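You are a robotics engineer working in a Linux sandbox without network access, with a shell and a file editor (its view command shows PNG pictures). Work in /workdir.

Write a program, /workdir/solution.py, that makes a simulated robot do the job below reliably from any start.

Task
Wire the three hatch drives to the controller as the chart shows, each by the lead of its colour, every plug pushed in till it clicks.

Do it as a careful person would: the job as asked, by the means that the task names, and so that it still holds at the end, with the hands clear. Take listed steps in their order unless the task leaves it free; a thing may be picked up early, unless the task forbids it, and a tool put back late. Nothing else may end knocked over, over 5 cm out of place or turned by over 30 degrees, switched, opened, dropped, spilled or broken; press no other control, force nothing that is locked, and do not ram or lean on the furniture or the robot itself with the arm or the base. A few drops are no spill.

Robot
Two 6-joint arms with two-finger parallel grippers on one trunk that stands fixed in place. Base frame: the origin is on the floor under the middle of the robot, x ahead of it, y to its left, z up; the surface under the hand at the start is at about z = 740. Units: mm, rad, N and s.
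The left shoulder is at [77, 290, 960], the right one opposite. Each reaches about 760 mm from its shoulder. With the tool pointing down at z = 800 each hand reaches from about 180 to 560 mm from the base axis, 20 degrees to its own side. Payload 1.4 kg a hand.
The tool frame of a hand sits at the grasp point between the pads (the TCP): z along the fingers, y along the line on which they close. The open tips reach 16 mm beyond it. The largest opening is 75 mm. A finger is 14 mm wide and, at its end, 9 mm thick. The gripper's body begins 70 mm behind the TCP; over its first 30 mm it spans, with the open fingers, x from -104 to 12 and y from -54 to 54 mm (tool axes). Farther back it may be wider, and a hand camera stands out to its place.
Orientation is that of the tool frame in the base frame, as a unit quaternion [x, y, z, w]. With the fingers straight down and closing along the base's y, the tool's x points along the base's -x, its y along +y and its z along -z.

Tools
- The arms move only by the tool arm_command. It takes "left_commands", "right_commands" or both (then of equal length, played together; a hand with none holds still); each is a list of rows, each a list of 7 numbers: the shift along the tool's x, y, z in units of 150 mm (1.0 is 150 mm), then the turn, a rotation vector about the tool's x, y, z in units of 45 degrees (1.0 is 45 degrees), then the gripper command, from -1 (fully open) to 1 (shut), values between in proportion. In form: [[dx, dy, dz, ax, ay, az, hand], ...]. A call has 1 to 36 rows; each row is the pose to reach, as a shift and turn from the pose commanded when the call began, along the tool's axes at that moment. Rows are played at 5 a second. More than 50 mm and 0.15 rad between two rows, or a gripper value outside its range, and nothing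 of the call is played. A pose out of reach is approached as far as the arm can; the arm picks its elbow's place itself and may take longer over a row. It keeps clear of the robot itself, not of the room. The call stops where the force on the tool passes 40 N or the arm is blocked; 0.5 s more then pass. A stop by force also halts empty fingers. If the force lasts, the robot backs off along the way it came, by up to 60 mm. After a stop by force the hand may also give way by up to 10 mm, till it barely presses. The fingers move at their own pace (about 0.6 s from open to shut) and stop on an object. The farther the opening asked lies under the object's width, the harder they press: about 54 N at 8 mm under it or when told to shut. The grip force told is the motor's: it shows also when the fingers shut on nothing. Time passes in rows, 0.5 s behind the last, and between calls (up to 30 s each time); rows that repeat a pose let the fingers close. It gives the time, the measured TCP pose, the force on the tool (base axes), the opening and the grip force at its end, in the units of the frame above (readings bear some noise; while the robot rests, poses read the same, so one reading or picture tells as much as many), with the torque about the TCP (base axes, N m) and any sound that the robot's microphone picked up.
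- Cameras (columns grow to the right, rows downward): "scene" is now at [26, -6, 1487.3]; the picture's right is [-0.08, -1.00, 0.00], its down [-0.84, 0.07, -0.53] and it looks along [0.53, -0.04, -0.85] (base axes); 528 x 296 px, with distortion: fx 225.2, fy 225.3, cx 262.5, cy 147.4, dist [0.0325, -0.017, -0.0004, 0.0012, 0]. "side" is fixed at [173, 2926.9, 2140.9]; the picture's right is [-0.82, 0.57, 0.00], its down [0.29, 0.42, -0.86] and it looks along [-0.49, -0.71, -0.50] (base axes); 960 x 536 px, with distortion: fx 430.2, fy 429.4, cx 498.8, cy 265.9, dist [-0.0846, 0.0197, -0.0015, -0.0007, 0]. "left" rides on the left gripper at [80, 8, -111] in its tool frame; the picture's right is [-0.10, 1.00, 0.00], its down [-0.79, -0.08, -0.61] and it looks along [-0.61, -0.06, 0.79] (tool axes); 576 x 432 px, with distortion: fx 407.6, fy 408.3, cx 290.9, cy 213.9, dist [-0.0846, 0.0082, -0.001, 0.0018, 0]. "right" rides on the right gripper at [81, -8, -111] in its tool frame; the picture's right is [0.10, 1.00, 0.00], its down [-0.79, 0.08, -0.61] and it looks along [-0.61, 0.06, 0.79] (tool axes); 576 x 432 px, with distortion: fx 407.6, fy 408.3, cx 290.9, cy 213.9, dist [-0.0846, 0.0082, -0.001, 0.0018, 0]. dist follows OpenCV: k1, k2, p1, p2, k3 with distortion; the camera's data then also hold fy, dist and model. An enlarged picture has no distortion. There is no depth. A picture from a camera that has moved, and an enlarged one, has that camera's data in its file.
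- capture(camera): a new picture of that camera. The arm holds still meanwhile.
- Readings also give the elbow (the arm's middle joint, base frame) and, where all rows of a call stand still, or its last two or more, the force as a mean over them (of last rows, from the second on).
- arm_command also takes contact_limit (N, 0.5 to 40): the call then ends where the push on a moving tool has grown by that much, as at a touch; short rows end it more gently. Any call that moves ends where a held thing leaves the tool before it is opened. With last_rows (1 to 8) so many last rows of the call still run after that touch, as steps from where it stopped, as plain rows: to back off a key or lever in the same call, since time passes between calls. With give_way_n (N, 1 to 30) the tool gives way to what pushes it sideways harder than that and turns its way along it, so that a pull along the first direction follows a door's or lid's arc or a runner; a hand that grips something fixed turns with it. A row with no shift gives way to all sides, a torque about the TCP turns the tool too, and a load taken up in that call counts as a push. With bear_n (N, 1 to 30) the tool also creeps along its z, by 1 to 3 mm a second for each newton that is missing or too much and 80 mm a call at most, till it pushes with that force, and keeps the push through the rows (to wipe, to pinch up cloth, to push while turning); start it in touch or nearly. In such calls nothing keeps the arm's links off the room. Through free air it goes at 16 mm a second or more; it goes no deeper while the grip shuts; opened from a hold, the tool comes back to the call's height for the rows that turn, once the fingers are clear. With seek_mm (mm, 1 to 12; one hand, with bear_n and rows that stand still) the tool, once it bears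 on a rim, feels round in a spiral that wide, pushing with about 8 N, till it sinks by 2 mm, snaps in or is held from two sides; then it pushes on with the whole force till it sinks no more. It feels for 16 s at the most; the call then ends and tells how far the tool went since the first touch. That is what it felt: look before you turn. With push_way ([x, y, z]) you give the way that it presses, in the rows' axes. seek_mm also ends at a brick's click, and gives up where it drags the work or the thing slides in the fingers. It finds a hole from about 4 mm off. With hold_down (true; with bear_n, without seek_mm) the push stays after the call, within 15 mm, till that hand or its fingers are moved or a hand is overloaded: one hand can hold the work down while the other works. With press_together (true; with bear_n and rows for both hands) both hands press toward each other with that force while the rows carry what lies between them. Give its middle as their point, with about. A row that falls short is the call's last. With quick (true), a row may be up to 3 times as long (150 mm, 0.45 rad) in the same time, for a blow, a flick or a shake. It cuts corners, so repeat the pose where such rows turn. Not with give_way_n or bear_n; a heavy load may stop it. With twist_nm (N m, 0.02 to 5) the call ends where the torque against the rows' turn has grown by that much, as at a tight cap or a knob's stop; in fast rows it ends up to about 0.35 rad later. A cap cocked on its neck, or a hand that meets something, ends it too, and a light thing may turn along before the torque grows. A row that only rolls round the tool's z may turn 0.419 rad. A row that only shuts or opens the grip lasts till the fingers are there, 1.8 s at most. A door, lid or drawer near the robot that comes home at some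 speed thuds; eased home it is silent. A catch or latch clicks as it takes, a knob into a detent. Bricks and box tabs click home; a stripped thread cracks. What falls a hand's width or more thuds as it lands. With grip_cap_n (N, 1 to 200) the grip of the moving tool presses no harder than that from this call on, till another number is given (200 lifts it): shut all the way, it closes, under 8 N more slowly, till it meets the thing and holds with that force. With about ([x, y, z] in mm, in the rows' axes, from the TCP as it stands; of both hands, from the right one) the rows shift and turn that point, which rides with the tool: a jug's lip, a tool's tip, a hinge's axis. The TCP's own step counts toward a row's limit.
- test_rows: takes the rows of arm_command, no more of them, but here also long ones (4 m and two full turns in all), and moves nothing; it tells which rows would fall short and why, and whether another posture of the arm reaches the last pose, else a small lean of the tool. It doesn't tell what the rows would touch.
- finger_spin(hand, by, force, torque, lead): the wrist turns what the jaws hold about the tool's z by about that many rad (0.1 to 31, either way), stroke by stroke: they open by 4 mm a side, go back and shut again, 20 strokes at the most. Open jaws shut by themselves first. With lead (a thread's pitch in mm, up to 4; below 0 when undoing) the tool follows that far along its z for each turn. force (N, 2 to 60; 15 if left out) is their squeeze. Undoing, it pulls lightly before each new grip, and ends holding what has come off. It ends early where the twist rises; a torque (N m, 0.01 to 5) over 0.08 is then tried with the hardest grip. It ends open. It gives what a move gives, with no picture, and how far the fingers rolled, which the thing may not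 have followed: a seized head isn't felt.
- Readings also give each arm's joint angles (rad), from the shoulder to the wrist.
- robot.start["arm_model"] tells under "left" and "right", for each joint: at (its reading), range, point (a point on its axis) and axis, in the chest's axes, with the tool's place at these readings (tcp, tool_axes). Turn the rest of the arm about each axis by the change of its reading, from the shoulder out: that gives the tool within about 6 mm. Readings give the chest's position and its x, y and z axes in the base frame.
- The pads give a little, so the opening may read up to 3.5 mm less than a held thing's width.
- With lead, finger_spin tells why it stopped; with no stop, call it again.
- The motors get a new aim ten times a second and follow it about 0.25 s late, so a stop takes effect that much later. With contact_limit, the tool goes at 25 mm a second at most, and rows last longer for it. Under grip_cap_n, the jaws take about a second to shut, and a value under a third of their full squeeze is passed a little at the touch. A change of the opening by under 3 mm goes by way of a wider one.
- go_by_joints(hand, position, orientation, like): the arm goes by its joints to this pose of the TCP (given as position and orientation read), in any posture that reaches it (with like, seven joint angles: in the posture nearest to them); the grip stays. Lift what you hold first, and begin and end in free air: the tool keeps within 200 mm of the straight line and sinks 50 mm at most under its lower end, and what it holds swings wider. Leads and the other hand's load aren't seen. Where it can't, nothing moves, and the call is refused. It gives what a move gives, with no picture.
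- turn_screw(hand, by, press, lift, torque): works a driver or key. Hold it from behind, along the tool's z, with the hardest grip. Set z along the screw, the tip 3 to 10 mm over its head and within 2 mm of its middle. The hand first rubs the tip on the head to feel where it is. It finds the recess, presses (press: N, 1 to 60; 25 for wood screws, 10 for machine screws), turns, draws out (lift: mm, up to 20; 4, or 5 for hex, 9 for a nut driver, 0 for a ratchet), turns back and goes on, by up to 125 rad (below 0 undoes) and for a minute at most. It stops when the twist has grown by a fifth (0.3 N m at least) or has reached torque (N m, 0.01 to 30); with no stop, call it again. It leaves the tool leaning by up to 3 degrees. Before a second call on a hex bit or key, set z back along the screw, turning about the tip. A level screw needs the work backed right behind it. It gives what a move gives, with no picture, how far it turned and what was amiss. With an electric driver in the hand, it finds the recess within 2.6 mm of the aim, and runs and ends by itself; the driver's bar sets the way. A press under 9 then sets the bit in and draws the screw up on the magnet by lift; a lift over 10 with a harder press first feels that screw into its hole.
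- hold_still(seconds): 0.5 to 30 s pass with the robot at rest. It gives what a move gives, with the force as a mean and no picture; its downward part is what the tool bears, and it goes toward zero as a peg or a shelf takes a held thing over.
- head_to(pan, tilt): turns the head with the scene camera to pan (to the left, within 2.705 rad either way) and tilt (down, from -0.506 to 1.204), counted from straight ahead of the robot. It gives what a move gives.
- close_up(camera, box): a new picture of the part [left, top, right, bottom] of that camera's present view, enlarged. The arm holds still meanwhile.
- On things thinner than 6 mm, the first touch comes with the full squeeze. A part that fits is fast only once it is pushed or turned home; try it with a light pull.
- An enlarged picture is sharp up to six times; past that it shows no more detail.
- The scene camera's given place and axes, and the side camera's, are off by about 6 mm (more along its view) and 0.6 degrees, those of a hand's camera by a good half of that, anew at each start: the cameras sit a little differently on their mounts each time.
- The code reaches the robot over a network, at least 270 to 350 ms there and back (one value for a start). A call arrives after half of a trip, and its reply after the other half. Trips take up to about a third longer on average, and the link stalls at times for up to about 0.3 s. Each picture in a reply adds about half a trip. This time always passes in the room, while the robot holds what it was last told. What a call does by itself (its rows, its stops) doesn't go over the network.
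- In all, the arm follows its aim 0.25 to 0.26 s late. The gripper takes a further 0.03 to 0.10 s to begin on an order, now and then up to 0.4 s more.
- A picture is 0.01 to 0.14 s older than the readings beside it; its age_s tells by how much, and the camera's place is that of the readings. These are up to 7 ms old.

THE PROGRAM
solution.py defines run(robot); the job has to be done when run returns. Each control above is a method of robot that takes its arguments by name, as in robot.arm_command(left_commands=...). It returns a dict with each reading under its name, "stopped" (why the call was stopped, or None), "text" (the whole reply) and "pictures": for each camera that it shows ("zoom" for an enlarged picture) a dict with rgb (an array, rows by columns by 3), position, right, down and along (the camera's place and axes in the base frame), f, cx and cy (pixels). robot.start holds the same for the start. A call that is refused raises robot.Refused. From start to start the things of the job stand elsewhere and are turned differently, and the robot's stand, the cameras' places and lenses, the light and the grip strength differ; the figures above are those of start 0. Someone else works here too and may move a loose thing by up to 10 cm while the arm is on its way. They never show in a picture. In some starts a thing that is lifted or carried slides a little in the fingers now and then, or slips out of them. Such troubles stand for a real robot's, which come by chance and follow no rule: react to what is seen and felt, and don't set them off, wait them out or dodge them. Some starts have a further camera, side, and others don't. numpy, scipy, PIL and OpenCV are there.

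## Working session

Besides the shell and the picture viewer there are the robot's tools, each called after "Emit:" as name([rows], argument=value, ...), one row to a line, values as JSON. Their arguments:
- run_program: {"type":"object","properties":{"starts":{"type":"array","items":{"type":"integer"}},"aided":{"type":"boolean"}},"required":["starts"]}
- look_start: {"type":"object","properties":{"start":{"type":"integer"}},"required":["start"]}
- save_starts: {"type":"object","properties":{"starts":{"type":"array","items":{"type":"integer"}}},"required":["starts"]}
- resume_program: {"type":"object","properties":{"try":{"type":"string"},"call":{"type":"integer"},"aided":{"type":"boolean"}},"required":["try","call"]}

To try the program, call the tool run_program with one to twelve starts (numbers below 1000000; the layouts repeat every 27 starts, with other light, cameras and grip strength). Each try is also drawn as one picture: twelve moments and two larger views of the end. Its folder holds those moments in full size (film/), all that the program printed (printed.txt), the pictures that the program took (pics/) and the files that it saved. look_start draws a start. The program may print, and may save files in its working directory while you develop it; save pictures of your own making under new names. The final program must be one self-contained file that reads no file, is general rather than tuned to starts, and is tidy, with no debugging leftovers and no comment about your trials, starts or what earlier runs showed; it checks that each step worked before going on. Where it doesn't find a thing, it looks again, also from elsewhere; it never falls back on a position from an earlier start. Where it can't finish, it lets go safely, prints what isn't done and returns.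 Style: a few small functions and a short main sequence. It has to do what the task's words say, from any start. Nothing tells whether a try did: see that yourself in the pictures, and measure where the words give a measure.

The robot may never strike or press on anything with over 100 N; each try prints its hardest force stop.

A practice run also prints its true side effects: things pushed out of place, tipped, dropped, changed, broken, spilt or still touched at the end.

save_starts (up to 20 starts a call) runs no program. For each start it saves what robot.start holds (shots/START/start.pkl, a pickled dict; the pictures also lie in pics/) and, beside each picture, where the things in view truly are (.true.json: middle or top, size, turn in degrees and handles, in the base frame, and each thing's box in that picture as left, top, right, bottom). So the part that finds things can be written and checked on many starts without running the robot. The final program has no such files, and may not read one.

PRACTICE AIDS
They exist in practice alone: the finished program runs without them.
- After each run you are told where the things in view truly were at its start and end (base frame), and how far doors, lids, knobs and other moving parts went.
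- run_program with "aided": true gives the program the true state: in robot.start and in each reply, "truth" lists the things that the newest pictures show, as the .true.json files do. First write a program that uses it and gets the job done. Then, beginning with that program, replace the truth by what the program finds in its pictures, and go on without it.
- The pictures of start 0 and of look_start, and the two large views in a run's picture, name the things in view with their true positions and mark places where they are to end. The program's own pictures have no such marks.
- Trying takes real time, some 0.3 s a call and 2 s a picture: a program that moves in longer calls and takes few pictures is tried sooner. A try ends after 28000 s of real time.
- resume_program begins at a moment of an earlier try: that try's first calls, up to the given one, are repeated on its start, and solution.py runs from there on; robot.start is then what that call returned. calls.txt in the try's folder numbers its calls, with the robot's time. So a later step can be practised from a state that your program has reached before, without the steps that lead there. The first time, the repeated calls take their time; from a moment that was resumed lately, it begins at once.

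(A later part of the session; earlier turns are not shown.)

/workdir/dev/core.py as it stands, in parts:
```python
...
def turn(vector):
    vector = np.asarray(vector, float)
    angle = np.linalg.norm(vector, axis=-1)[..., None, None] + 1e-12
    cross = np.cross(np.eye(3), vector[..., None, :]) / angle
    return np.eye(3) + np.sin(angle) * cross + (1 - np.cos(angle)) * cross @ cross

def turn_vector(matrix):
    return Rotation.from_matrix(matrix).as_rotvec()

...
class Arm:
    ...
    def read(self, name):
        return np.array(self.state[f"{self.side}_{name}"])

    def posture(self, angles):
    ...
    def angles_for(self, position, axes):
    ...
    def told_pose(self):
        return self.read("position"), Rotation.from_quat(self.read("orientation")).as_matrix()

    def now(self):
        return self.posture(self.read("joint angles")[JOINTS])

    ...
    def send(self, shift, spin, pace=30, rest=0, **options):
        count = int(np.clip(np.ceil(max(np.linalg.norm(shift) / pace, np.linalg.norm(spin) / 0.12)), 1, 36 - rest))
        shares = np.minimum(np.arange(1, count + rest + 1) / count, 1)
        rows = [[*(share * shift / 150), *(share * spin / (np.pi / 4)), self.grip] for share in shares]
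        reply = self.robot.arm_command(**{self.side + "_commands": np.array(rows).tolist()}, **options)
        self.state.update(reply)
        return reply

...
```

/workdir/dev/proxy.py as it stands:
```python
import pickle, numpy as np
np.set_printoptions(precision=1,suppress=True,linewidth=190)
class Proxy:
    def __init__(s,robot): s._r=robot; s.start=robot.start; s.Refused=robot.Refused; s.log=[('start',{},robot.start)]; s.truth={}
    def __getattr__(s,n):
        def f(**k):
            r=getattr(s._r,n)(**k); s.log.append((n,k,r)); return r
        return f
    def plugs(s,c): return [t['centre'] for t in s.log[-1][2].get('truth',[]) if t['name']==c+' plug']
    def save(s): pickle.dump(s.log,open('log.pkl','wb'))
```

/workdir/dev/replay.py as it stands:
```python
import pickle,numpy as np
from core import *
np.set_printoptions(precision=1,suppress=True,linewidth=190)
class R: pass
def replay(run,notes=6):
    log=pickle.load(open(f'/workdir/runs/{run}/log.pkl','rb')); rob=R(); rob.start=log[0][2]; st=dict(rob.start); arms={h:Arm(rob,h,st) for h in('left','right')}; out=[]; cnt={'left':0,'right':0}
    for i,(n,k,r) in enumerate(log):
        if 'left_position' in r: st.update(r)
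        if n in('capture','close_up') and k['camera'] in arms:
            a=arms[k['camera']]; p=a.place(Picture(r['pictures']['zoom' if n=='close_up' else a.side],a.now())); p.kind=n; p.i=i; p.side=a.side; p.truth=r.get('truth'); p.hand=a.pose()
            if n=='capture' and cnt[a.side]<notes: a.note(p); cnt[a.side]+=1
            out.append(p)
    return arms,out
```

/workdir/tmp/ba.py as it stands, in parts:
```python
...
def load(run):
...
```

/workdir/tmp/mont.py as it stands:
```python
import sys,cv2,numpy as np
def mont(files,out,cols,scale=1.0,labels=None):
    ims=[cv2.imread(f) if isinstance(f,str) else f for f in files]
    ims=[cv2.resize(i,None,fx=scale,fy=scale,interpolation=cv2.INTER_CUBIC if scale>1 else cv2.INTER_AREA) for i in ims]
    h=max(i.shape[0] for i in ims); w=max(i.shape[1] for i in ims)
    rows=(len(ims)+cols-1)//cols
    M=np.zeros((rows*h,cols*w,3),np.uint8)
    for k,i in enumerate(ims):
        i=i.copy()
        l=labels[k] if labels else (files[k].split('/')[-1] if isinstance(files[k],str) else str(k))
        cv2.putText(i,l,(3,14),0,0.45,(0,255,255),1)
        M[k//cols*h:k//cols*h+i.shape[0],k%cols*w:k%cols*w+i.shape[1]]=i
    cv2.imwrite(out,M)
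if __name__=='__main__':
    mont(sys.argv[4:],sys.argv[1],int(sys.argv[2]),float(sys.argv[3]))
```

```bash
cd /workdir && head -48 runs/013_start0/printed.txt | cut -c1-200; P=runs/013_start0/pics; ls $P/*zoom.png | wc -l; python3 tmp/mont.py tmp/m.png 4 0.75 $(ls $P/*zoom.png | sed -n '1p;2p;4p;5p;6p;7p;8p;9p;12p;14p;18p;24p')
```

```text
[-3.9  0.  18. ]
   mv 0 [-1.6 -6.1 -0.6] [-1.1  0.5 -0.6] [-3.2  0.3  1.2] None
   mv 1 [ 0.7 -0.5  1. ] [ 0.2  0.  -0.1] [-2.2 -1.1  0. ] None
plug [430.2 382.7 748.8  92.6] 0.8333333333333334 [[435.0, 380.0, 747.0], [469.0, -198.0, 747.0]]
   mv 0 [6.2 1.2 4.5] [ 0.1 -1.2  0.7] [ 1.3 -0.8  1.6] None
   mv 1 [-0.1  0.8 -0.4] [ 0.1 -0.1  0. ] [-1.9  1.4  0.9] None
plug [430.5 381.1 747.5  92.2] 0.9027777777777778 [[435.0, 380.0, 747.0], [469.0, -198.0, 747.0]]
   mv 0 [0.  2.6 0.6] [ 0.1 -0.1  0.2] [-1.6  0.8  1.4] None
   mv 1 [-1.5  0.5 -1.9] [ 0.1  0.5 -0.1] [-3.1  0.9  1.5] None
   mv 2 [-0.8  0.3 -1.5] [ 0.1  0.3 -0. ] [ 0.3  0.7 -0.1] None
   mv 3 [-1.3  0.2 -1.5] [ 0.1  0.3 -0. ] [-0.7  1.  -1. ] None
   mv 4 [-0.8  0.1 -1.4] [0.1 0.2 0. ] [ 1.1  0.6 -1.4] None
   mv 5 [-1.   0.1 -1.2] [ 0.1  0.3 -0. ] [ 1.3  1.4 -1.1] None
   mv 0 [0.6 0.3 2.7] [-0.1 -0.4  0.1] [ 0.4 -0.1  0.8] None
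down [431.6 367.3 761.9] [[435.0, 380.0, 747.0], [469.0, -198.0, 747.0]]
shut 13.6 53.6
[[435.0, 380.0, 748.0], [469.0, -198.0, 747.0]]
   mv 0 [-3.4 -0.1 -6.2] [0.1 1.  0.2] [-1.4 -0.3 -2.4] None
up [427.3 380.5 813.7] [[432.0, 380.0, 810.0], [469.0, -198.0, 747.0]]
   mv 0 [0.5 5.6 9. ] [ 0.2 -0.9  0.8] [-3.   2.   0.2] None
   mv 0 [ 5.2 -5.8  6. ] [-0.4 -0.7 -0.3] [-0.8 -0.2  0.5] None
   mv 1 [-0.9 -2.6 -1.2] [-0.2 -0.2 -0.4] [-0.7  0.4  2.2] None
   mv 2 [-0.1 -0.7 -1. ] [-0.2 -0.2 -0.3] [-0.3  0.4  1.1] None
at [477.9  83.8 779.9] [[482.0, 86.0, 776.0], [469.0, -201.0, 747.0]]
   mv 0 [-2.3  0.3 -1.2] [ 0.2  0.3 -0.2] [-4.2  3.3  1.6] None
   mv 1 [-0.5  0.2 -1.1] [ 0.1  0.3 -0. ] [-0.9  1.4  0. ] None
at [497.5  84.9 779.9] [[501.0, 87.0, 776.0], [469.0, -201.0, 747.0]]
   mv 0 [-0.2  0.5  1.4] [-0.1 -0.4  0.5] [-3.6  1.5  0.3] None
at [512.   85.2 782.4] [[516.0, 87.0, 779.0], [469.0, -201.0, 747.0]]
{'name': 'blue plug', 'centre': [516.0, 87.0, 779.0], 'size': [15.0, 15.0, 52.0], 'yaw': 26.0, 'tilt': 92, 'foot_top_z': [770.0, 787.0]} 48
[4. 3. 2.] time_s: 62.5 | left_position: [504.2, 81.8, 803.2] | left_force: [-3.0, 0.8, 0.7] | left_ft_torque: [-0.02, -0.02, 0.05] [[520.0, 90.0, 780.0]]
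[0. 0. 1.] time_s: 63.9 | left_position: [504.3, 81.9, 803.3] | left_force: [-3.1, 0.9, 0.4] | left_ft_torque: [0.0, -0.04, 0.04] [[520.0, 90.0, 780.0]]
[0. 0. 1.] time_s: 65.4 | left_position: [504.1, 82.0, 803.4] | left_force: [-1.9, 0.8, 0.2] | left_ft_torque: [0.0, -0.05, 0.04] [[520.0, 90.0, 780.0]]
[3 0 0] time_s: 67.0 | left_position: [508.1, 82.2, 805.5] | left_force: [-3.7, 1.2, -0.2] | left_ft_torque: [0.0, -0.07, 0.02] [[524.0, 90.0, 783.0]]
[3 0 0] time_s: 68.7 | left_position: [509.6, 82.7, 804.9] | left_force: [-4.1, 1.8, 0.4] | left_ft_torque: [-0.01, -0.07, 0.06] [[525.0, 90.0, 782.0]]
[3 0 0] time_s: 70.4 | left_position: [510.4, 82.6, 804.9] | left_force: [-6.1, 2.2, 2.1] | left_ft_torque: [-0.05, -0.07, 0.03] [[525.0, 90.0, 782.0]]
[3 0 0] time_s: 72.0 | left_position: [511.1, 82.8, 804.8] | left_force: [-6.3, 2.2, 2.6] | left_ft_torque: [-0.03, -0.09, 0.06] [[526.0, 90.0, 782.0]]
[3 0 0] time_s: 73.7 | left_position: [511.8, 82.9, 804.9] | left_force: [-6.6, 1.8, 3.5] | left_ft_torque: [0.03, -0.11, 0.05] [[526.0, 90.0, 782.0]]
[3 0 0] time_s: 75.4 | left_position: [512.8, 83.2, 805.5] | left_force: [-7.4, 2.2, 3.3] | left_ft_torque: [0.01, -0.12, 0.06] [[527.0, 90.0, 783.0]]
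[3 0 0] time_s: 77.0 | left_position: [513.1, 83.3, 805.5] | left_force: [-8.8, 2.5, 4.5] | left_ft_torque: [0.0, -0.14, 0.09] [[527.0, 90.0, 783.0]]
[3 0 0] time_s: 78.7 | left_position: [513.3, 83.4, 805.7] | left_force: [-9.5, 1.3, 5.4] | left_ft_torque: [0.04, -0.15, 0.05] [[527.0, 90.0, 783.0]]
[3 0 0] time_s: 80.4 | left_position: [514.8, 83.6, 805.7] | left_force: [-11.4, 3.1, 5.6] | left_ft_torque: [-0.05, -0.16, 0.11] [[528.0, 91.0, 783.0]]
[3 0 0] time_s: 82.0 | left_position: [515.5, 83.8, 805.8] | left_force: [-11.8, 2.6, 7.3] | left_ft_torque: [0.04, -0.15, 0.08] [[528.0, 91.0, 783.0]]
[3 0 0] time_s: 83.7 | left_position: [515.8, 83.7, 806.1] | left_force: [-11.2, 2.8, 6.2] | left_ft_torque: [0.01, -0.1, 0.06] [[529.0, 91.0, 784.0]]
[3 0 0] time_s: 85.3 | left_position: [516.4, 84.0, 806.0] | left_force: [-12.9, 2.5, 7.8] | left_ft_torque: [0.02, -0.17, 0.11] [[529.0, 91.0, 784.0]]
[-4  0  0] time_s: 87.0 | left_position: [516.5, 83.8, 806.3] | left_force: [-6.1, 0.1, 8.7] | left_ft_torque: [0.04, -0.05, 0.1] [[529.0, 91.0, 784.0]]
[-4  0  0] time_s: 88.6 | left_position: [516.2, 83.7, 806.1] | left_force: [-4.9, -1.9, 8.3] | left_ft_torque: [0.11, -0.02, 0.02] [[529.0, 91.0, 783.0]]
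[-4  0  0] time_s: 90.3 | left_position: [515.7, 83.7, 805.6] | left_force: [-5.1, -0.8, 9.9] | left_ft_torque: [0.06, -0.06, 0.0] [[529.0, 91.0, 783.0]]
32
```

View /workdir/tmp/m.png

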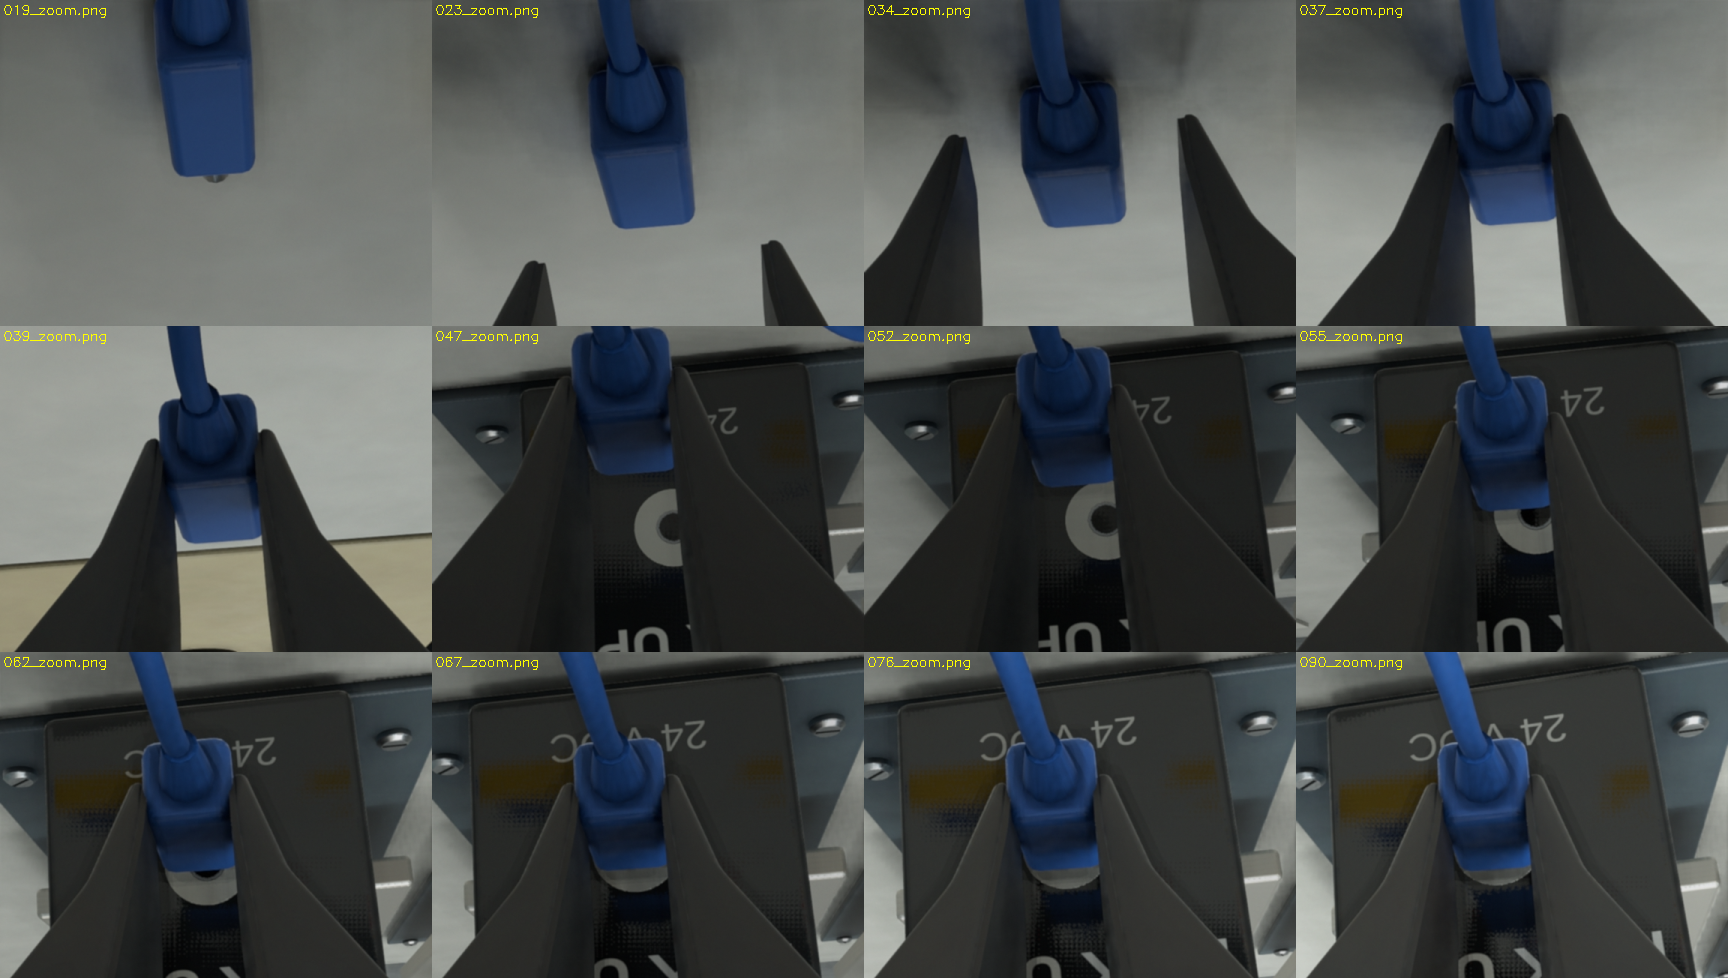

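```bash
cd /workdir && sed -n 46,80p runs/013_start0/calls.txt | tr '\n' ';'; cat > solution.py <<'E'
import sys; sys.path.insert(0,'/workdir/dev')
import core
from core import *
from proxy import Proxy
def run(robot):
    robot=Proxy(robot)
    try: go(robot)
    finally: robot.save()
def short(r): return ' | '.join(l for l in r['text'].split('\n') if not any(l.startswith(k) for k in('right','chest','head','left_el','left_joint','left_grip','left_ori','left joints','time')))
def go(robot):
    st=dict(robot.start); a=Arm(robot,'left',st); a.grip=1
    def mv(d,n=2,**k):
        R=a.told_pose()[1]; r=a.send(np.array(d,float)@R,np.zeros(3),pace=3,**k)
        c=robot.close_up(camera='left',box=[200,100,400,250])
        t=[t for t in c['truth'] if t['name']=='blue plug'][0]
        print(np.round(d,1),short(r),t['centre'],t['tilt']); return r
    for i in range(10):
        r=mv([5,0,0])
        if 'click' in r['text']: print(r.keys()); break
    mv([5,0,0])
    for i in range(9): mv([-12,0,0])
E
```

```text
46 60.4 s capture;47 60.9 s close_up;48 62.5 s arm_command;49 62.8 s close_up;50 63.9 s arm_command;51 64.2 s close_up;52 65.4 s arm_command;53 65.7 s close_up;54 67.0 s arm_command;55 67.3 s close_up;56 68.7 s arm_command;57 69.0 s close_up;58 70.4 s arm_command;59 70.7 s close_up;60 72.0 s arm_command;61 72.3 s close_up;62 73.7 s arm_command;63 74.0 s close_up;64 75.4 s arm_command;65 75.7 s close_up;66 77.0 s arm_command;67 77.3 s close_up;68 78.7 s arm_command;69 79.0 s close_up;70 80.4 s arm_command;71 80.7 s close_up;72 82.0 s arm_command;73 82.3 s close_up;74 83.7 s arm_command;75 84.0 s close_up;76 85.3 s arm_command;77 85.6 s close_up;78 87.0 s arm_command;79 87.2 s close_up;80 88.6 s arm_command;
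```

Emit:
resume_program(try="013_start0", call=77, aided=true)

```text
start 0: the program ran to its end; ended at 121 s after 40 calls; force stops 0; side effects: hatch lead blue a is still touched; picture: runs/014_start0/film.png
truly, at the start (base frame, mm): red lead middle [342.0, -54.0, 743.0]; red plug middle [362.0, 249.0, 747.0], turned 169.0 degrees; red plug middle [316.0, -357.0, 747.0], turned -157.0 degrees; yellow lead middle [458.0, 101.0, 744.0]; yellow plug middle [377.0, 387.0, 747.0], turned 36.0 degrees; yellow plug middle [517.0, -192.0, 748.0], turned -86.0 degrees; blue lead middle [473.0, 86.0, 744.0]; blue plug middle [435.0, 380.0, 747.0], turned -47.0 degrees; blue plug middle [469.0, -198.0, 747.0], turned -85.0 degrees
truly, at the end (base frame, mm): red lead middle [342.0, -54.0, 743.0]; red plug middle [362.0, 249.0, 747.0], turned 169.0 degrees; red plug middle [316.0, -357.0, 747.0], turned -157.0 degrees; yellow lead middle [460.0, 96.0, 744.0]; yellow plug middle [377.0, 387.0, 747.0], turned 32.0 degrees; yellow plug middle [520.0, -200.0, 747.0], turned -111.0 degrees; blue lead middle [484.0, 29.0, 748.0]; blue plug middle [511.0, 90.0, 777.0], turned 1.0 degrees; blue plug middle [468.0, -204.0, 747.0], turned -21.0 degrees
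ce: [-15.1, 2.6, 9.3] | left_ft_torque: [0.07, -0.13, 0.11] [530.0, 91.0, 782.0] 90
[5 0 0] left_position: [519.0, 85.4, 800.9] | left_force: [-15.3, 2.4, 9.1] | left_ft_torque: [0.04, -0.21, 0.07] [530.0, 91.0, 781.0] 93
[5 0 0] left_position: [520.2, 85.5, 800.4] | left_force: [-17.2, 4.1, 10.0] | left_ft_torque: [0.03, -0.13, 0.06] [531.0, 91.0, 780.0] 94
[5 0 0] left_position: [521.5, 85.2, 800.6] | left_force: [-17.7, 3.6, 10.5] | left_ft_torque: [-0.02, -0.49, 0.26] [531.0, 91.0, 780.0] 94
[5 0 0] left_position: [521.9, 85.0, 800.8] | left_force: [-18.5, 2.7, 9.9] | left_ft_torque: [-0.1, -0.77, 0.38] [531.0, 91.0, 781.0] 93
[5 0 0] left_position: [522.0, 85.2, 801.0] | left_force: [-21.3, 2.5, 10.4] | left_ft_torque: [-0.06, -0.76, 0.43] [531.0, 91.0, 781.0] 92
[5 0 0] left_position: [521.7, 85.7, 801.2] | left_force: [-22.6, 2.0, 9.5] | left_ft_torque: [0.0, -0.75, 0.47] [530.0, 91.0, 782.0] 91
[5 0 0] left_position: [521.7, 85.8, 801.6] | left_force: [-22.4, 2.8, 11.7] | left_ft_torque: [0.02, -0.75, 0.41] [530.0, 91.0, 782.0] 90
[5 0 0] left_position: [521.9, 85.8, 801.8] | left_force: [-22.8, 2.5, 11.2] | left_ft_torque: [-0.07, -0.71, 0.43] [529.0, 91.0, 782.0] 89
[-12   0   0] left_position: [521.5, 85.8, 801.5] | left_force: [-12.5, -1.3, 12.9] | left_ft_torque: [0.15, -0.22, 0.18] [529.0, 91.0, 782.0] 90
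[-12   0   0] left_position: [520.8, 85.4, 797.6] | left_force: [-9.4, -1.6, 9.9] | left_ft_torque: [0.02, 0.04, 0.06] [530.0, 91.0, 778.0] 98
[-12   0   0] left_position: [520.1, 84.9, 796.5] | left_force: [-8.0, -0.3, 11.1] | left_ft_torque: [0.01, -0.01, 0.01] [530.0, 91.0, 777.0] 101
[-12   0   0] left_position: [519.3, 84.4, 796.1] | left_force: [-4.9, -1.5, 7.9] | left_ft_torque: [0.08, 0.07, -0.02] [530.0, 91.0, 777.0] 103
[-12   0   0] left_position: [518.0, 83.5, 795.1] | left_force: [-3.5, -0.7, 4.4] | left_ft_torque: [0.03, 0.11, -0.02] [531.0, 91.0, 776.0] 105
[-12   0   0] left_position: [517.1, 82.9, 794.6] | left_force: [1.0, -1.4, 2.2] | left_ft_torque: [0.04, 0.23, -0.03] [531.0, 91.0, 775.0] 108
[-12   0   0] left_position: [515.1, 80.3, 794.1] | left_force: [5.0, -2.6, -1.4] | left_ft_torque: [0.02, 0.23, -0.06] [531.0, 90.0, 774.0] 110
[-12   0   0] left_position: [513.7, 79.3, 794.6] | left_force: [8.4, -2.5, -3.8] | left_ft_torque: [0.0, 0.31, -0.14] [531.0, 90.0, 774.0] 110
[-12   0   0] left_position: [496.1, 78.7, 798.9] | left_force: [3.0, -0.8, -0.2] | left_ft_torque: [-0.03, -0.05, -0.05] [511.0, 90.0, 777.0] 105
```

```bash
cd /workdir && head -4 runs/014_start0/printed.txt | cut -c1-200; P=runs/014_start0/pics; python3 tmp/mont.py tmp/m.png 4 0.75 $(ls $P/*zoom.png | tail -20| sed -n '1p;3p;5p;7p;10p;12p;15p;20p')
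```

```text
[5 0 0] left_position: [516.8, 84.4, 806.5] | left_force: [-14.4, 2.6, 8.0] | left_ft_torque: [0.05, -0.2, 0.1] [529.0, 91.0, 784.0] 85
[5 0 0] left_position: [517.4, 84.6, 805.5] | left_force: [-15.0, 2.7, 8.5] | left_ft_torque: [0.05, -0.13, 0.13] [529.0, 91.0, 783.0] 87
[5 0 0] left_position: [518.4, 84.9, 803.2] | left_force: [-15.1, 2.6, 9.3] | left_ft_torque: [0.07, -0.13, 0.11] [530.0, 91.0, 782.0] 90
[5 0 0] left_position: [519.0, 85.4, 800.9] | left_force: [-15.3, 2.4, 9.1] | left_ft_torque: [0.04, -0.21, 0.07] [530.0, 91.0, 781.0] 93
```

View /workdir/tmp/m.png

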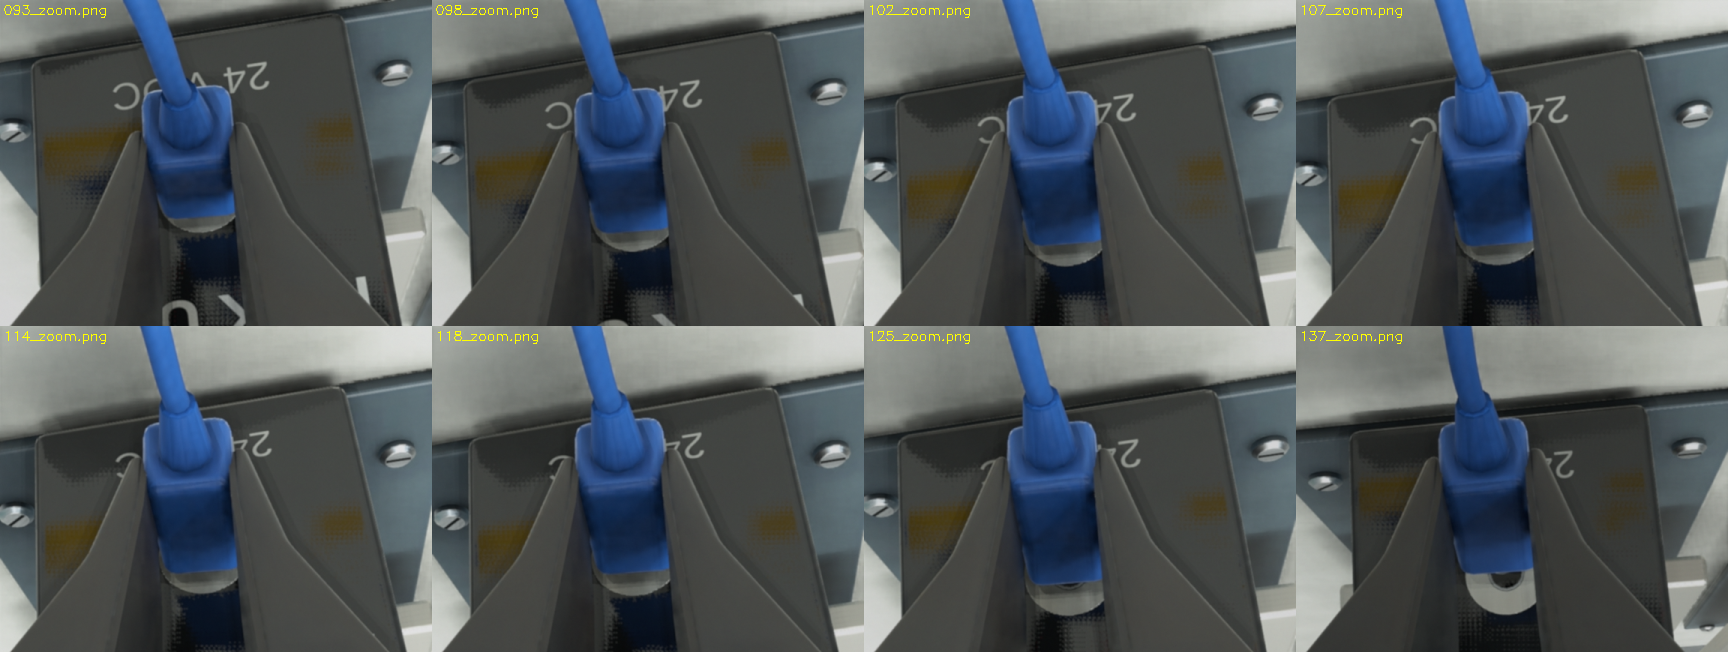

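```bash
cd /workdir && cat > tmp/stiff.py <<'E'
import sys; sys.path.insert(0,'dev')
from replay import *
np.set_printoptions(precision=2)
log=pickle.load(open('runs/013_start0/log.pkl','rb'))[:78]+pickle.load(open('runs/014_start0/log.pkl','rb'))[1:]
rob=R(); rob.start=log[0][2]; st=dict(rob.start); a=Arm(rob,'left',st)
print(a.limits)
for mode in('cmd','meas'):
    st.update(rob.start)
    p,A=a.told_pose(); D=[];T=[];Q=[]
    for i,(n,k,r) in enumerate(log):
        if n=='arm_command' and 'left_commands' in k:
            row=np.array(k['left_commands'][-1]); B=A if mode=='cmd' else a.told_pose()[1]
            p=p+B@row[:3]*150; A=turn(B@row[3:6]*np.pi/4)@A
            st.update(r); now=a.now()
            J=np.c_[np.cross(now['spindles'],now['tcp']-now['pivots'])/1000,now['spindles']]
            tau=-J@np.r_[a.read('force'),a.read('ft_torque')]
            tp,tA=a.told_pose()
            q=a.angles_for(p-tp+now['tcp'],A@tA.T@now['axes'])
            if q is None: continue
            D.append(q-now['angles']);T.append(tau);Q.append(now['angles'])
            if mode=='cmd' and (i<48 or i%4==0): print(i,p-tp,np.degrees(q-now['angles']),tau)
    D=np.array(D);T=np.array(T)
    for j in range(6):
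        s=slice(-35,None)
        c=np.polyfit(D[s,j],T[s,j],1); print(mode,j,c,np.std(T[s,j]-np.polyval(c,D[s,j])),np.ptp(D[s,j]))
E
python3 tmp/stiff.py
```

```text
[[-2.58  3.02]
 [-1.54  2.06]
 [ 0.03  3.05]
 [-1.54  1.54]
 [ 0.03  3.11]
 [-2.06  2.06]]
2 [-1.23 -0.26 -0.67] [-0.22 -0.69  0.79 -0.58 -0.5  -0.11] [ 0.1   0.09  1.12  0.9  -0.04 -0.1 ]
4 [-0.12 -0.92 -0.58] [ 0.61 -0.55  0.62 -0.64  0.63  0.34] [ 0.44  0.24  1.17  0.78 -0.29  0.1 ]
6 [ 0.28 -0.61  1.21] [-0.2   0.14 -0.38  0.45 -0.33  0.74] [-0.14 -0.37 -1.32 -0.79 -0.02  0.08]
8 [ 3.44 -1.18 -0.42] [ 0.23  0.15  0.18 -1.16  0.49 -0.7 ] [-0.03 -0.67 -1.63 -1.05  0.09  0.01]
10 [ 0.39  0.87 -0.44] [-0.23 -0.41  0.83 -1.21 -0.12  0.16] [-0.12 -0.02  0.03 -0.01  0.02 -0.04]
12 [ 1.56 -2.83  1.42] [ 0.31  0.43 -0.82  0.58 -0.29  0.44] [ 0.27 -0.33 -0.81 -0.49 -0.18  0.16]
14 [2.93 3.1  1.24] [-0.11  0.44 -0.79  0.35  0.84  0.7 ] [ 0.27 -0.04 -0.93 -0.8  -0.07  0.2 ]
15 [2.2  3.62 0.33] [-0.28  0.39 -0.53  0.09  0.64  0.64] [-0.26 -0.31 -0.81 -0.54  0.19  0.11]
17 [-3.69  2.91 -4.18] [-0.23  0.46  0.53 -0.42  0.5  -0.21] [-0.32  0.77  0.81  0.29  0.06 -0.1 ]
18 [-3.64  2.15 -3.75] [-0.17  0.45  0.39 -0.19  0.38 -0.18] [ 0.65 -0.03 -0.58 -0.45 -0.27  0.1 ]
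21 [-3.94 -0.27 -4.4 ] [0.16 0.61 0.26 0.07 0.27 0.05] [ 0.43  0.12 -0.44 -0.43 -0.25  0.09]
22 [-2.49 -0.71 -2.54] [0.19 0.31 0.23 0.06 0.17 0.28] [ 0.52 -0.04 -0.93 -0.68 -0.23  0.14]
23 [-1.7  -0.97 -1.08] [0.19 0.04 0.26 0.06 0.07 0.34] [ 0.24  0.    0.08  0.05 -0.1  -0.  ]
24 [-0.42 -1.12  0.39] [ 0.17 -0.15  0.13  0.12 -0.03  0.37] [ 0.41 -0.43 -0.42 -0.11 -0.06  0.  ]
25 [ 0.34 -1.17  1.76] [ 0.12 -0.43  0.19  0.02 -0.15  0.27] [ 0.11 -0.31  0.14  0.21 -0.01  0.  ]
26 [ 1.31 -1.22  2.93] [ 0.08 -0.63  0.18 -0.03 -0.25  0.29] [ 0.4  -0.12  0.33  0.31 -0.13 -0.04]
28 [ 0.75 -1.58  0.26] [ 0.19 -0.08  0.   -0.   -0.13  0.33] [-0.02  0.29  0.25  0.03 -0.04 -0.01]
30 [ 1.05 -0.78  0.76] [ 0.11 -0.03 -0.21  0.23 -0.03  0.36] [-0.41  0.33  0.77  0.41  0.11 -0.03]
32 [ 4.2  -0.59  6.93] [ 0.02 -0.89 -0.42  0.12 -0.16  0.02] [-0.04 -0.99 -0.98 -0.28  0.27  0.05]
34 [ 3.24 -6.1  -0.51] [ 0.3   0.85 -0.93 -0.5  -0.42 -0.41] [ 0.22 -0.35 -1.23 -0.8  -0.15  0.09]
36 [-1.79 -0.64 -6.5 ] [ 0.08  0.78  0.38 -0.93 -0.38 -0.28] [-0.23  0.11 -0.08 -0.09  0.01  0.01]
37 [-0.9   1.98 -5.28] [-0.2   0.66  0.08 -0.2  -0.22 -0.22] [-0.01  0.77  0.28 -0.   -0.05  0.03]
38 [-0.81  2.63 -4.29] [-0.23  0.59 -0.24  0.51 -0.04 -0.04] [ 0.13  0.42  0.16  0.03 -0.11  0.  ]
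41 [ 1.49  2.34 -3.39] [-0.32  0.7  -0.53  0.34  0.03 -0.02] [ 0.43 -0.04 -1.42 -0.88 -0.22  0.14]
42 [ 2.    2.1  -2.35] [-0.3   0.53 -0.34 -0.03  0.11  0.  ] [ 0.36 -0.26 -0.58 -0.34 -0.15  0.11]
45 [ 2.17  1.7  -3.74] [-0.37  0.86 -0.78  0.36 -0.29 -0.39] [-0.11 -0.41 -1.27 -0.73 -0.03  0.03]
48 [ 1.99  1.78 -3.26] [-0.33  0.74 -0.64  0.27 -0.19 -0.29] [-0.25 -0.11 -0.85 -0.53  0.02 -0.01]
52 [ 2.11  1.57 -1.46] [-0.29  0.52 -0.69  0.46 -0.08 -0.18] [-0.02 -0.18 -0.64 -0.37 -0.05  0.01]
56 [ 2.6   0.88 -3.01] [-0.23  0.78 -0.65  0.04  0.01 -0.17] [-0.02 -0.44 -1.42 -0.84 -0.09  0.03]
60 [ 7.1  0.8 -2.9] [-0.53  1.1  -0.8  -1.06 -0.19 -0.32] [-0.32  0.33 -1.46 -1.03 -0.06  0.03]
64 [11.4   0.43 -3.51] [-0.67  1.53 -0.95 -2.22 -0.03 -0.3 ] [-0.55  0.52 -1.57 -1.18 -0.05  0.06]
68 [16.9   0.27 -3.54] [-0.95  1.91 -1.11 -3.58 -0.06 -0.28] [-1.42  1.33 -1.39 -1.29  0.14  0.04]
72 [20.69 -0.04 -3.36] [-0.97  2.2  -1.28 -4.47  0.4  -0.09] [-1.28  1.86 -1.72 -1.71  0.02  0.07]
76 [25.78 -0.11 -3.19] [-1.29  2.43 -1.27 -5.87  0.19 -0.16] [-1.54  1.99 -1.85 -1.89  0.09  0.03]
80 [34.75 -0.44 -1.92] [-1.53  2.81 -1.51 -7.97  0.66 -0.12] [-1.86  1.97 -2.37 -2.42  0.18  0.04]
84 [43.08 -0.88  3.82] [-1.67  2.71 -2.11 -9.01  1.28 -0.2 ] [-2.12  2.28 -2.17 -2.41  0.27  0.06]
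88 [50.46 -0.24  5.55] [ -1.92   2.78  -2.1  -10.79   1.6   -0.52] [-1.89  2.81 -2.38 -2.75  0.07 -0.09]
92 [59.8   0.16  6.88] [ -2.19   3.    -2.22 -13.03   1.81  -1.8 ] [-2.98  2.6  -3.02 -3.26  0.37 -0.31]
96 [69.88 -0.09  8.37] [ -2.41   3.37  -2.76 -14.88   2.29  -2.12] [-3.1   3.02 -3.01 -3.64  0.37 -0.25]
100 [63.34 -0.36  6.57] [ -1.99   2.39  -0.48 -15.92   2.87  -1.11] [-3.09  4.76  0.37 -1.57  0.51 -0.15]
104 [41.35 -0.69  6.35] [ -1.17   1.54  -0.14 -10.79   2.64   0.04] [-1.85  4.28  0.91 -0.73  0.32 -0.02]
108 [19.73 -0.38  4.29] [-0.55  0.43  0.72 -6.24  1.55  0.46] [-1.1   1.58  0.26 -0.31  0.26  0.  ]
112 [-1.3   2.17  3.66] [ 0.15 -0.89  0.85 -0.14  1.08  0.64] [-0.14  0.05  1.41  0.84  0.23 -0.06]
116 [-6.29  3.49 -0.98] [ 0.21 -0.52  0.47  1.52  0.59  0.31] [ 0.27  0.44  1.11  0.67 -0.04 -0.02]
cmd 0 [73.86  0.01] 0.34319966677685665 0.05584174625354976
cmd 1 [42.35  0.32] 1.0313279457548397 0.08728908070272368
cmd 2 [74.63  0.04] 0.47650929817412596 0.06667318435364966
cmd 3 [ 9.87 -0.42] 0.8215604213438635 0.3320007794560472
cmd 4 [10.17 -0.01] 0.07762231314499733 0.06047409469808929
cmd 5 [7.96 0.02] 0.0706829731314375 0.0532910032227647
meas 0 [79.18 -0.46] 0.3442851690430707 0.05178541260340941
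meas 1 [31.39  0.49] 1.029268347790418 0.12025053245598993
meas 2 [70.43 -0.01] 0.4756841892588536 0.07106482308171347
meas 3 [ 9.48 -0.64] 0.7951388336194487 0.3615370851067972
meas 4 [9.77 0.  ] 0.07598696455507171 0.062249077260028596
meas 5 [ 8.32 -0.07] 0.06947896149465002 0.05126708681846304
```

```bash
cd /workdir && cat > solution.py <<'E'
import sys; sys.path.insert(0,'/workdir/dev')
import core
from core import *
from proxy import Proxy
def run(robot):
    robot=Proxy(robot)
    try: go(robot)
    finally: robot.save()
def short(r): return ' | '.join(l for l in r['text'].split('\n') if not any(l.startswith(k) for k in('right','chest','head','left_el','left_joint','left_grip','left_ori','left joints','time')))
K=np.array([80,80,80,10,10,10.])
def go(robot):
    st=dict(robot.start); a=Arm(robot,'left',st); a.grip=1
    p0,A0=a.told_pose(); n0=a.now(); tip=n0['tcp']+[30,0,-15]
    cp,cA=n0['tcp'],n0['axes']
    def push(s,F):
        nonlocal cp,cA
        q=a.angles_for(n0['tcp']+[s,0,1],n0['axes']); n=a.posture(q)
        tau=np.cross(n['spindles'],tip+[s,0,0]-n['pivots'])@[F,0,0]/1000
        n=a.posture(q+tau/K)
        r=a.send((n['tcp']-cp)@cA,turn_vector(cA.T@n['axes']),pace=4); cp,cA=n['tcp'],n['axes']
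        c=robot.close_up(camera='left',box=[200,100,400,250])
        t=[t for t in c['truth'] if t['name']=='blue plug'][0]
        print(s,F,short(r).replace('left_',''),t['centre'],t['tilt']); return r
    for s,F in((4,0),(7,2),(9,4),(11,6),(13,8),(14,10),(14,13),(14,16),(14,19),(14,22),(14,25),(14,10),(14,0),(14,-4),(14,-8),(14,0)):
        r=push(s,F)
    print(r.keys())
E
```

```text
(no output)
```

Emit:
resume_program(try="013_start0", call=53, aided=true)

```text
start 0: the program ran to its end; ended at 113 s after 32 calls; force stops 0; side effects: hatch lead blue a is still touched; picture: runs/015_start0/film.png
truly, at the start (base frame, mm): red lead middle [342.0, -54.0, 743.0]; red plug middle [362.0, 249.0, 747.0], turned 169.0 degrees; red plug middle [316.0, -357.0, 747.0], turned -157.0 degrees; yellow lead middle [458.0, 101.0, 744.0]; yellow plug middle [377.0, 387.0, 747.0], turned 36.0 degrees; yellow plug middle [517.0, -192.0, 748.0], turned -86.0 degrees; blue lead middle [473.0, 86.0, 744.0]; blue plug middle [435.0, 380.0, 747.0], turned -47.0 degrees; blue plug middle [469.0, -198.0, 747.0], turned -85.0 degrees
truly, at the end (base frame, mm): red lead middle [342.0, -54.0, 743.0]; red plug middle [362.0, 249.0, 747.0], turned 169.0 degrees; red plug middle [316.0, -357.0, 747.0], turned -157.0 degrees; yellow lead middle [462.0, 91.0, 744.0]; yellow plug middle [378.0, 382.0, 747.0], turned 30.0 degrees; yellow plug middle [521.0, -205.0, 747.0], turned -114.0 degrees; blue lead middle [472.0, 32.0, 747.0]; blue plug middle [435.0, 118.0, 753.0], turned 153.0 degrees; blue plug middle [467.0, -209.0, 747.0], turned -143.0 degrees
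.01, 0.09] [526.0, 90.0, 782.0] 90
9 4 position: [512.8, 83.5, 806.4] | force: [-8.4, 1.7, 1.6] | ft_torque: [0.02, -0.02, 0.05] [527.0, 90.0, 782.0] 90
11 6 position: [514.5, 84.0, 806.7] | force: [-9.3, 1.1, 1.9] | ft_torque: [0.04, 0.03, -0.01] [528.0, 90.0, 782.0] 89
13 8 position: [516.0, 84.3, 807.4] | force: [-13.0, 2.9, 1.2] | ft_torque: [0.0, 0.05, 0.01] [529.0, 90.0, 782.0] 89
14 10 position: [517.5, 84.6, 807.8] | force: [-13.5, 2.1, 3.1] | ft_torque: [0.02, 0.11, 0.07] [530.0, 90.0, 782.0] 89
14 13 position: [518.1, 82.8, 806.2] | force: [1.0, -0.4, -1.2] | ft_torque: [0.04, 0.03, -0.05] | heard: snap | stops so far: 1 | stopped in row 6 (left hand): the arm was blocked; the commanded pose is now the measured one [533.0, 90.0, 782.0] 89
14 16 position: [518.8, 83.4, 806.8] | force: [-4.7, 1.4, 0.2] | ft_torque: [0.02, 0.09, -0.04] | stops so far: 1 [533.0, 90.0, 782.0] 89
14 19 position: [519.8, 84.0, 807.0] | force: [-8.9, 2.5, 0.1] | ft_torque: [-0.01, 0.06, -0.01] | stops so far: 1 [533.0, 90.0, 782.0] 89
14 22 position: [520.8, 84.7, 807.9] | force: [-11.3, 1.8, -1.4] | ft_torque: [0.04, 0.24, 0.0] | stops so far: 1 [533.0, 90.0, 782.0] 89
14 25 position: [521.9, 85.3, 808.3] | force: [-17.2, 2.2, 1.2] | ft_torque: [-0.02, 0.11, -0.03] | stops so far: 1 [534.0, 90.0, 782.0] 89
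14 10 position: [516.4, 80.2, 805.9] | force: [2.4, -1.1, -0.8] | ft_torque: [-0.03, -0.07, 0.0] | stops so far: 1 [534.0, 90.0, 782.0] 90
14 0 position: [441.8, 101.7, 774.9] | force: [2.1, 0.1, 2.1] | ft_torque: [0.04, -0.08, 0.04] | heard: pop | stops so far: 1 [454.0, 114.0, 752.0] 75
14 -4 position: [437.4, 101.3, 773.8] | force: [4.0, -1.1, 4.1] | ft_torque: [-0.02, -0.18, 0.05] | stops so far: 1 [451.0, 114.0, 752.0] 75
14 -8 position: [421.4, 105.3, 773.6] | force: [5.3, 0.0, 6.1] | ft_torque: [-0.01, -0.27, 0.04] | stops so far: 1 [436.0, 119.0, 753.0] 73
14 0 position: [425.4, 107.8, 774.6] | force: [-6.5, 3.7, 5.5] | ft_torque: [-0.03, -0.04, 0.0] | stops so far: 1 [435.0, 118.0, 753.0] 72
dict_keys(['stopped', 'text', 'time_s', 'left_position', 'left_orientation', 'left_force', 'left_ft_torque', 'left_grip_width', 'left_gripper_force', 'left_joint angles', 'left_elbow', 'right_position', 'right_orientation', 'right_force', 'right_ft_torque', 'right_grip_width', 'right_gripper_force', 'right_joint angles', 'right_elbow', "left joints allow a turn about the tool's z of", 'chest position', 'chest axes', 'head pan, tilt', 'stops so far', 'truth', 'pictures'])
```

```bash
cd /workdir && cat > solution.py <<'E'
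import sys; sys.path.insert(0,'/workdir/dev')
import core
from core import *
from proxy import Proxy
def run(robot):
    robot=Proxy(robot)
    try: go(robot)
    finally: robot.save()
def short(r): return ' | '.join(l for l in r['text'].split('\n') if not any(l.startswith(k) for k in('right','chest','head','left_el','left_joint','left_grip','left_ori','left joints','time','left_ft','stops so')))
K=np.array([80,80,80,10,10,10.])
def go(robot):
    st=dict(robot.start); a=Arm(robot,'left',st); a.grip=1
    p0,A0=a.told_pose(); n0=a.now(); tip=n0['tcp']+[30,0,-15]
    cp,cA=n0['tcp'],n0['axes']
    def push(s,F,rows=3):
        nonlocal cp,cA
        q=a.angles_for(n0['tcp']+[s,0,1],n0['axes']); n=a.posture(q)
        tau=np.cross(n['spindles'],tip+[s,0,0]-n['pivots'])@[F,0,0]/1000
        n=a.posture(q+tau/K); d=n['tcp']-cp
        r=a.send(d@cA,turn_vector(cA.T@n['axes']),pace=np.linalg.norm(d)/rows+.01); cp,cA=n['tcp'],n['axes']
        lag=(cp-a.now()['tcp'],np.degrees(np.linalg.norm(turn_vector(cA@a.now()['axes'].T))))
        if r['stopped']: cp,cA=a.now()['tcp'],a.now()['axes']
        c=robot.close_up(camera='left',box=[200,100,400,250])
        t=[t for t in c['truth'] if t['name']=='blue plug'][0]
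        print(s,F,lag[0],round(lag[1]),short(r).replace('left_',''),t['centre'],t['tilt']); return r
    for s,F in((4,0),(9,4),(13,8),(14,10),(14,12),(14,14),(14,16),(14,18),(14,20),(14,22),(14,24)):
        r=push(s,F)
        if r['stopped']: break
    push(14,0,6); push(14,12,3);push(14,0,6); push(14,12,12); push(14,0,6);push(14,20,4);push(14,0,6)
    for F in(-2,-4,-6,-8,-10): 
        if 'pop' in push(12,F)['text']: break
E
```

```text
(no output)
```

Emit:
resume_program(try="013_start0", call=53, aided=true)

```text
start 0: the program ran to its end; ended at 103 s after 34 calls; force stops 0; side effects: hatch lead blue a is still touched; picture: runs/016_start0/film.png
truly, at the start (base frame, mm): red lead middle [342.0, -54.0, 743.0]; red plug middle [362.0, 249.0, 747.0], turned 169.0 degrees; red plug middle [316.0, -357.0, 747.0], turned -157.0 degrees; yellow lead middle [458.0, 101.0, 744.0]; yellow plug middle [377.0, 387.0, 747.0], turned 36.0 degrees; yellow plug middle [517.0, -192.0, 748.0], turned -86.0 degrees; blue lead middle [473.0, 86.0, 744.0]; blue plug middle [435.0, 380.0, 747.0], turned -47.0 degrees; blue plug middle [469.0, -198.0, 747.0], turned -85.0 degrees
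truly, at the end (base frame, mm): red lead middle [342.0, -54.0, 743.0]; red plug middle [362.0, 249.0, 747.0], turned 169.0 degrees; red plug middle [316.0, -357.0, 747.0], turned -157.0 degrees; yellow lead middle [460.0, 96.0, 744.0]; yellow plug middle [520.0, -200.0, 747.0], turned -111.0 degrees; blue lead middle [487.0, 28.0, 750.0]; blue plug middle [534.0, 90.0, 782.0], turned 72.0 degrees; blue plug middle [468.0, -204.0, 747.0], turned -20.0 degrees
4 0 [-0.3 -0.5 -1.3] 0 position: [508.6, 81.9, 806.2] | force: [-3.5, 2.0, 0.5] [524.0, 89.0, 783.0] 92
9 4 [24.1 -4.2 18. ] 6 position: [512.9, 83.6, 806.1] | force: [-11.7, 2.8, 2.4] [527.0, 90.0, 782.0] 90
13 8 [48.1 -5.4 39.5] 13 position: [516.2, 84.3, 807.4] | force: [-13.3, 3.3, -0.3] [529.0, 90.0, 782.0] 89
14 10 [58.9 -5.9 51.2] 16 position: [516.9, 84.9, 807.4] | force: [-15.3, 3.0, 1.9] [529.0, 90.0, 782.0] 89
14 12 [67.7 -2.1 63.5] 19 position: [518.6, 82.4, 806.3] | force: [0.4, -1.2, -0.4] | heard: snap | stopped in row 3 (left hand): the arm was blocked; the commanded pose is now the measured one [534.0, 90.0, 782.0] 89
14 0 [ 0.2 -0.4 -0.6] 1 position: [518.4, 82.2, 805.8] | force: [0.9, -1.9, 4.0] [534.0, 90.0, 782.0] 89
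14 12 [67.4 -3.1 64. ] 19 position: [518.5, 82.7, 806.3] | force: [0.7, -0.4, -0.1] | stopped in row 3 (left hand): the arm was blocked; the commanded pose is now the measured one [534.0, 90.0, 782.0] 90
14 0 [ 0.  -0.2 -1.4] 0 position: [518.1, 82.2, 806.0] | force: [0.6, 0.3, 0.8] [534.0, 90.0, 782.0] 90
14 12 [65.  -5.3 62.5] 18 position: [521.5, 85.3, 808.1] | force: [-11.9, 1.8, -0.6] [534.0, 90.0, 782.0] 90
14 0 [-0.1 -0.2 -1.4] 0 position: [518.4, 82.5, 806.2] | force: [0.3, 0.3, -0.2] [534.0, 90.0, 782.0] 90
14 20 [103.8   1.9 116.5] 31 position: [518.2, 83.2, 806.2] | force: [-0.4, 0.3, -2.9] | stopped in row 5 (left hand): the arm was blocked; the commanded pose is now the measured one [534.0, 90.0, 782.0] 90
14 0 [ 0.5 -1.  -0.3] 1 position: [518.0, 82.8, 805.9] | force: [-0.6, -0.3, 0.5] [534.0, 90.0, 782.0] 90
12 -2 [-13.3   2.3  -9.6] 4 position: [517.3, 81.4, 805.5] | force: [1.8, -1.1, 0.6] [534.0, 90.0, 782.0] 90
12 -4 [-25.2   4.9 -17.2] 6 position: [516.2, 80.1, 804.9] | force: [-0.3, -0.4, 0.7] [534.0, 90.0, 782.0] 90
12 -6 [-37.5   7.7 -24.8] 9 position: [515.3, 79.2, 804.8] | force: [4.8, -0.4, 1.3] [534.0, 90.0, 782.0] 90
12 -8 [-48.7  11.  -31. ] 12 position: [513.7, 79.1, 803.5] | force: [5.5, 0.0, 0.2] [534.0, 90.0, 782.0] 90
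12 -10 [-62.1  13.9 -37.4] 15 position: [512.8, 78.4, 803.0] | force: [8.2, -1.4, 0.7] [534.0, 90.0, 782.0] 90
```

```bash
cd /workdir && cat runs/016_start0/printed.txt | head -12
```

```text
4 0 [-0.3 -0.5 -1.3] 0 position: [508.6, 81.9, 806.2] | force: [-3.5, 2.0, 0.5] [524.0, 89.0, 783.0] 92
9 4 [24.1 -4.2 18. ] 6 position: [512.9, 83.6, 806.1] | force: [-11.7, 2.8, 2.4] [527.0, 90.0, 782.0] 90
13 8 [48.1 -5.4 39.5] 13 position: [516.2, 84.3, 807.4] | force: [-13.3, 3.3, -0.3] [529.0, 90.0, 782.0] 89
14 10 [58.9 -5.9 51.2] 16 position: [516.9, 84.9, 807.4] | force: [-15.3, 3.0, 1.9] [529.0, 90.0, 782.0] 89
14 12 [67.7 -2.1 63.5] 19 position: [518.6, 82.4, 806.3] | force: [0.4, -1.2, -0.4] | heard: snap | stopped in row 3 (left hand): the arm was blocked; the commanded pose is now the measured one [534.0, 90.0, 782.0] 89
14 0 [ 0.2 -0.4 -0.6] 1 position: [518.4, 82.2, 805.8] | force: [0.9, -1.9, 4.0] [534.0, 90.0, 782.0] 89
14 12 [67.4 -3.1 64. ] 19 position: [518.5, 82.7, 806.3] | force: [0.7, -0.4, -0.1] | stopped in row 3 (left hand): the arm was blocked; the commanded pose is now the measured one [534.0, 90.0, 782.0] 90
14 0 [ 0.  -0.2 -1.4] 0 position: [518.1, 82.2, 806.0] | force: [0.6, 0.3, 0.8] [534.0, 90.0, 782.0] 90
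14 12 [65.  -5.3 62.5] 18 position: [521.5, 85.3, 808.1] | force: [-11.9, 1.8, -0.6] [534.0, 90.0, 782.0] 90
14 0 [-0.1 -0.2 -1.4] 0 position: [518.4, 82.5, 806.2] | force: [0.3, 0.3, -0.2] [534.0, 90.0, 782.0] 90
14 20 [103.8   1.9 116.5] 31 position: [518.2, 83.2, 806.2] | force: [-0.4, 0.3, -2.9] | stopped in row 5 (left hand): the arm was blocked; the commanded pose is now the measured one [534.0, 90.0, 782.0] 90
14 0 [ 0.5 -1.  -0.3] 1 position: [518.0, 82.8, 805.9] | force: [-0.6, -0.3, 0.5] [534.0, 90.0, 782.0] 90
```

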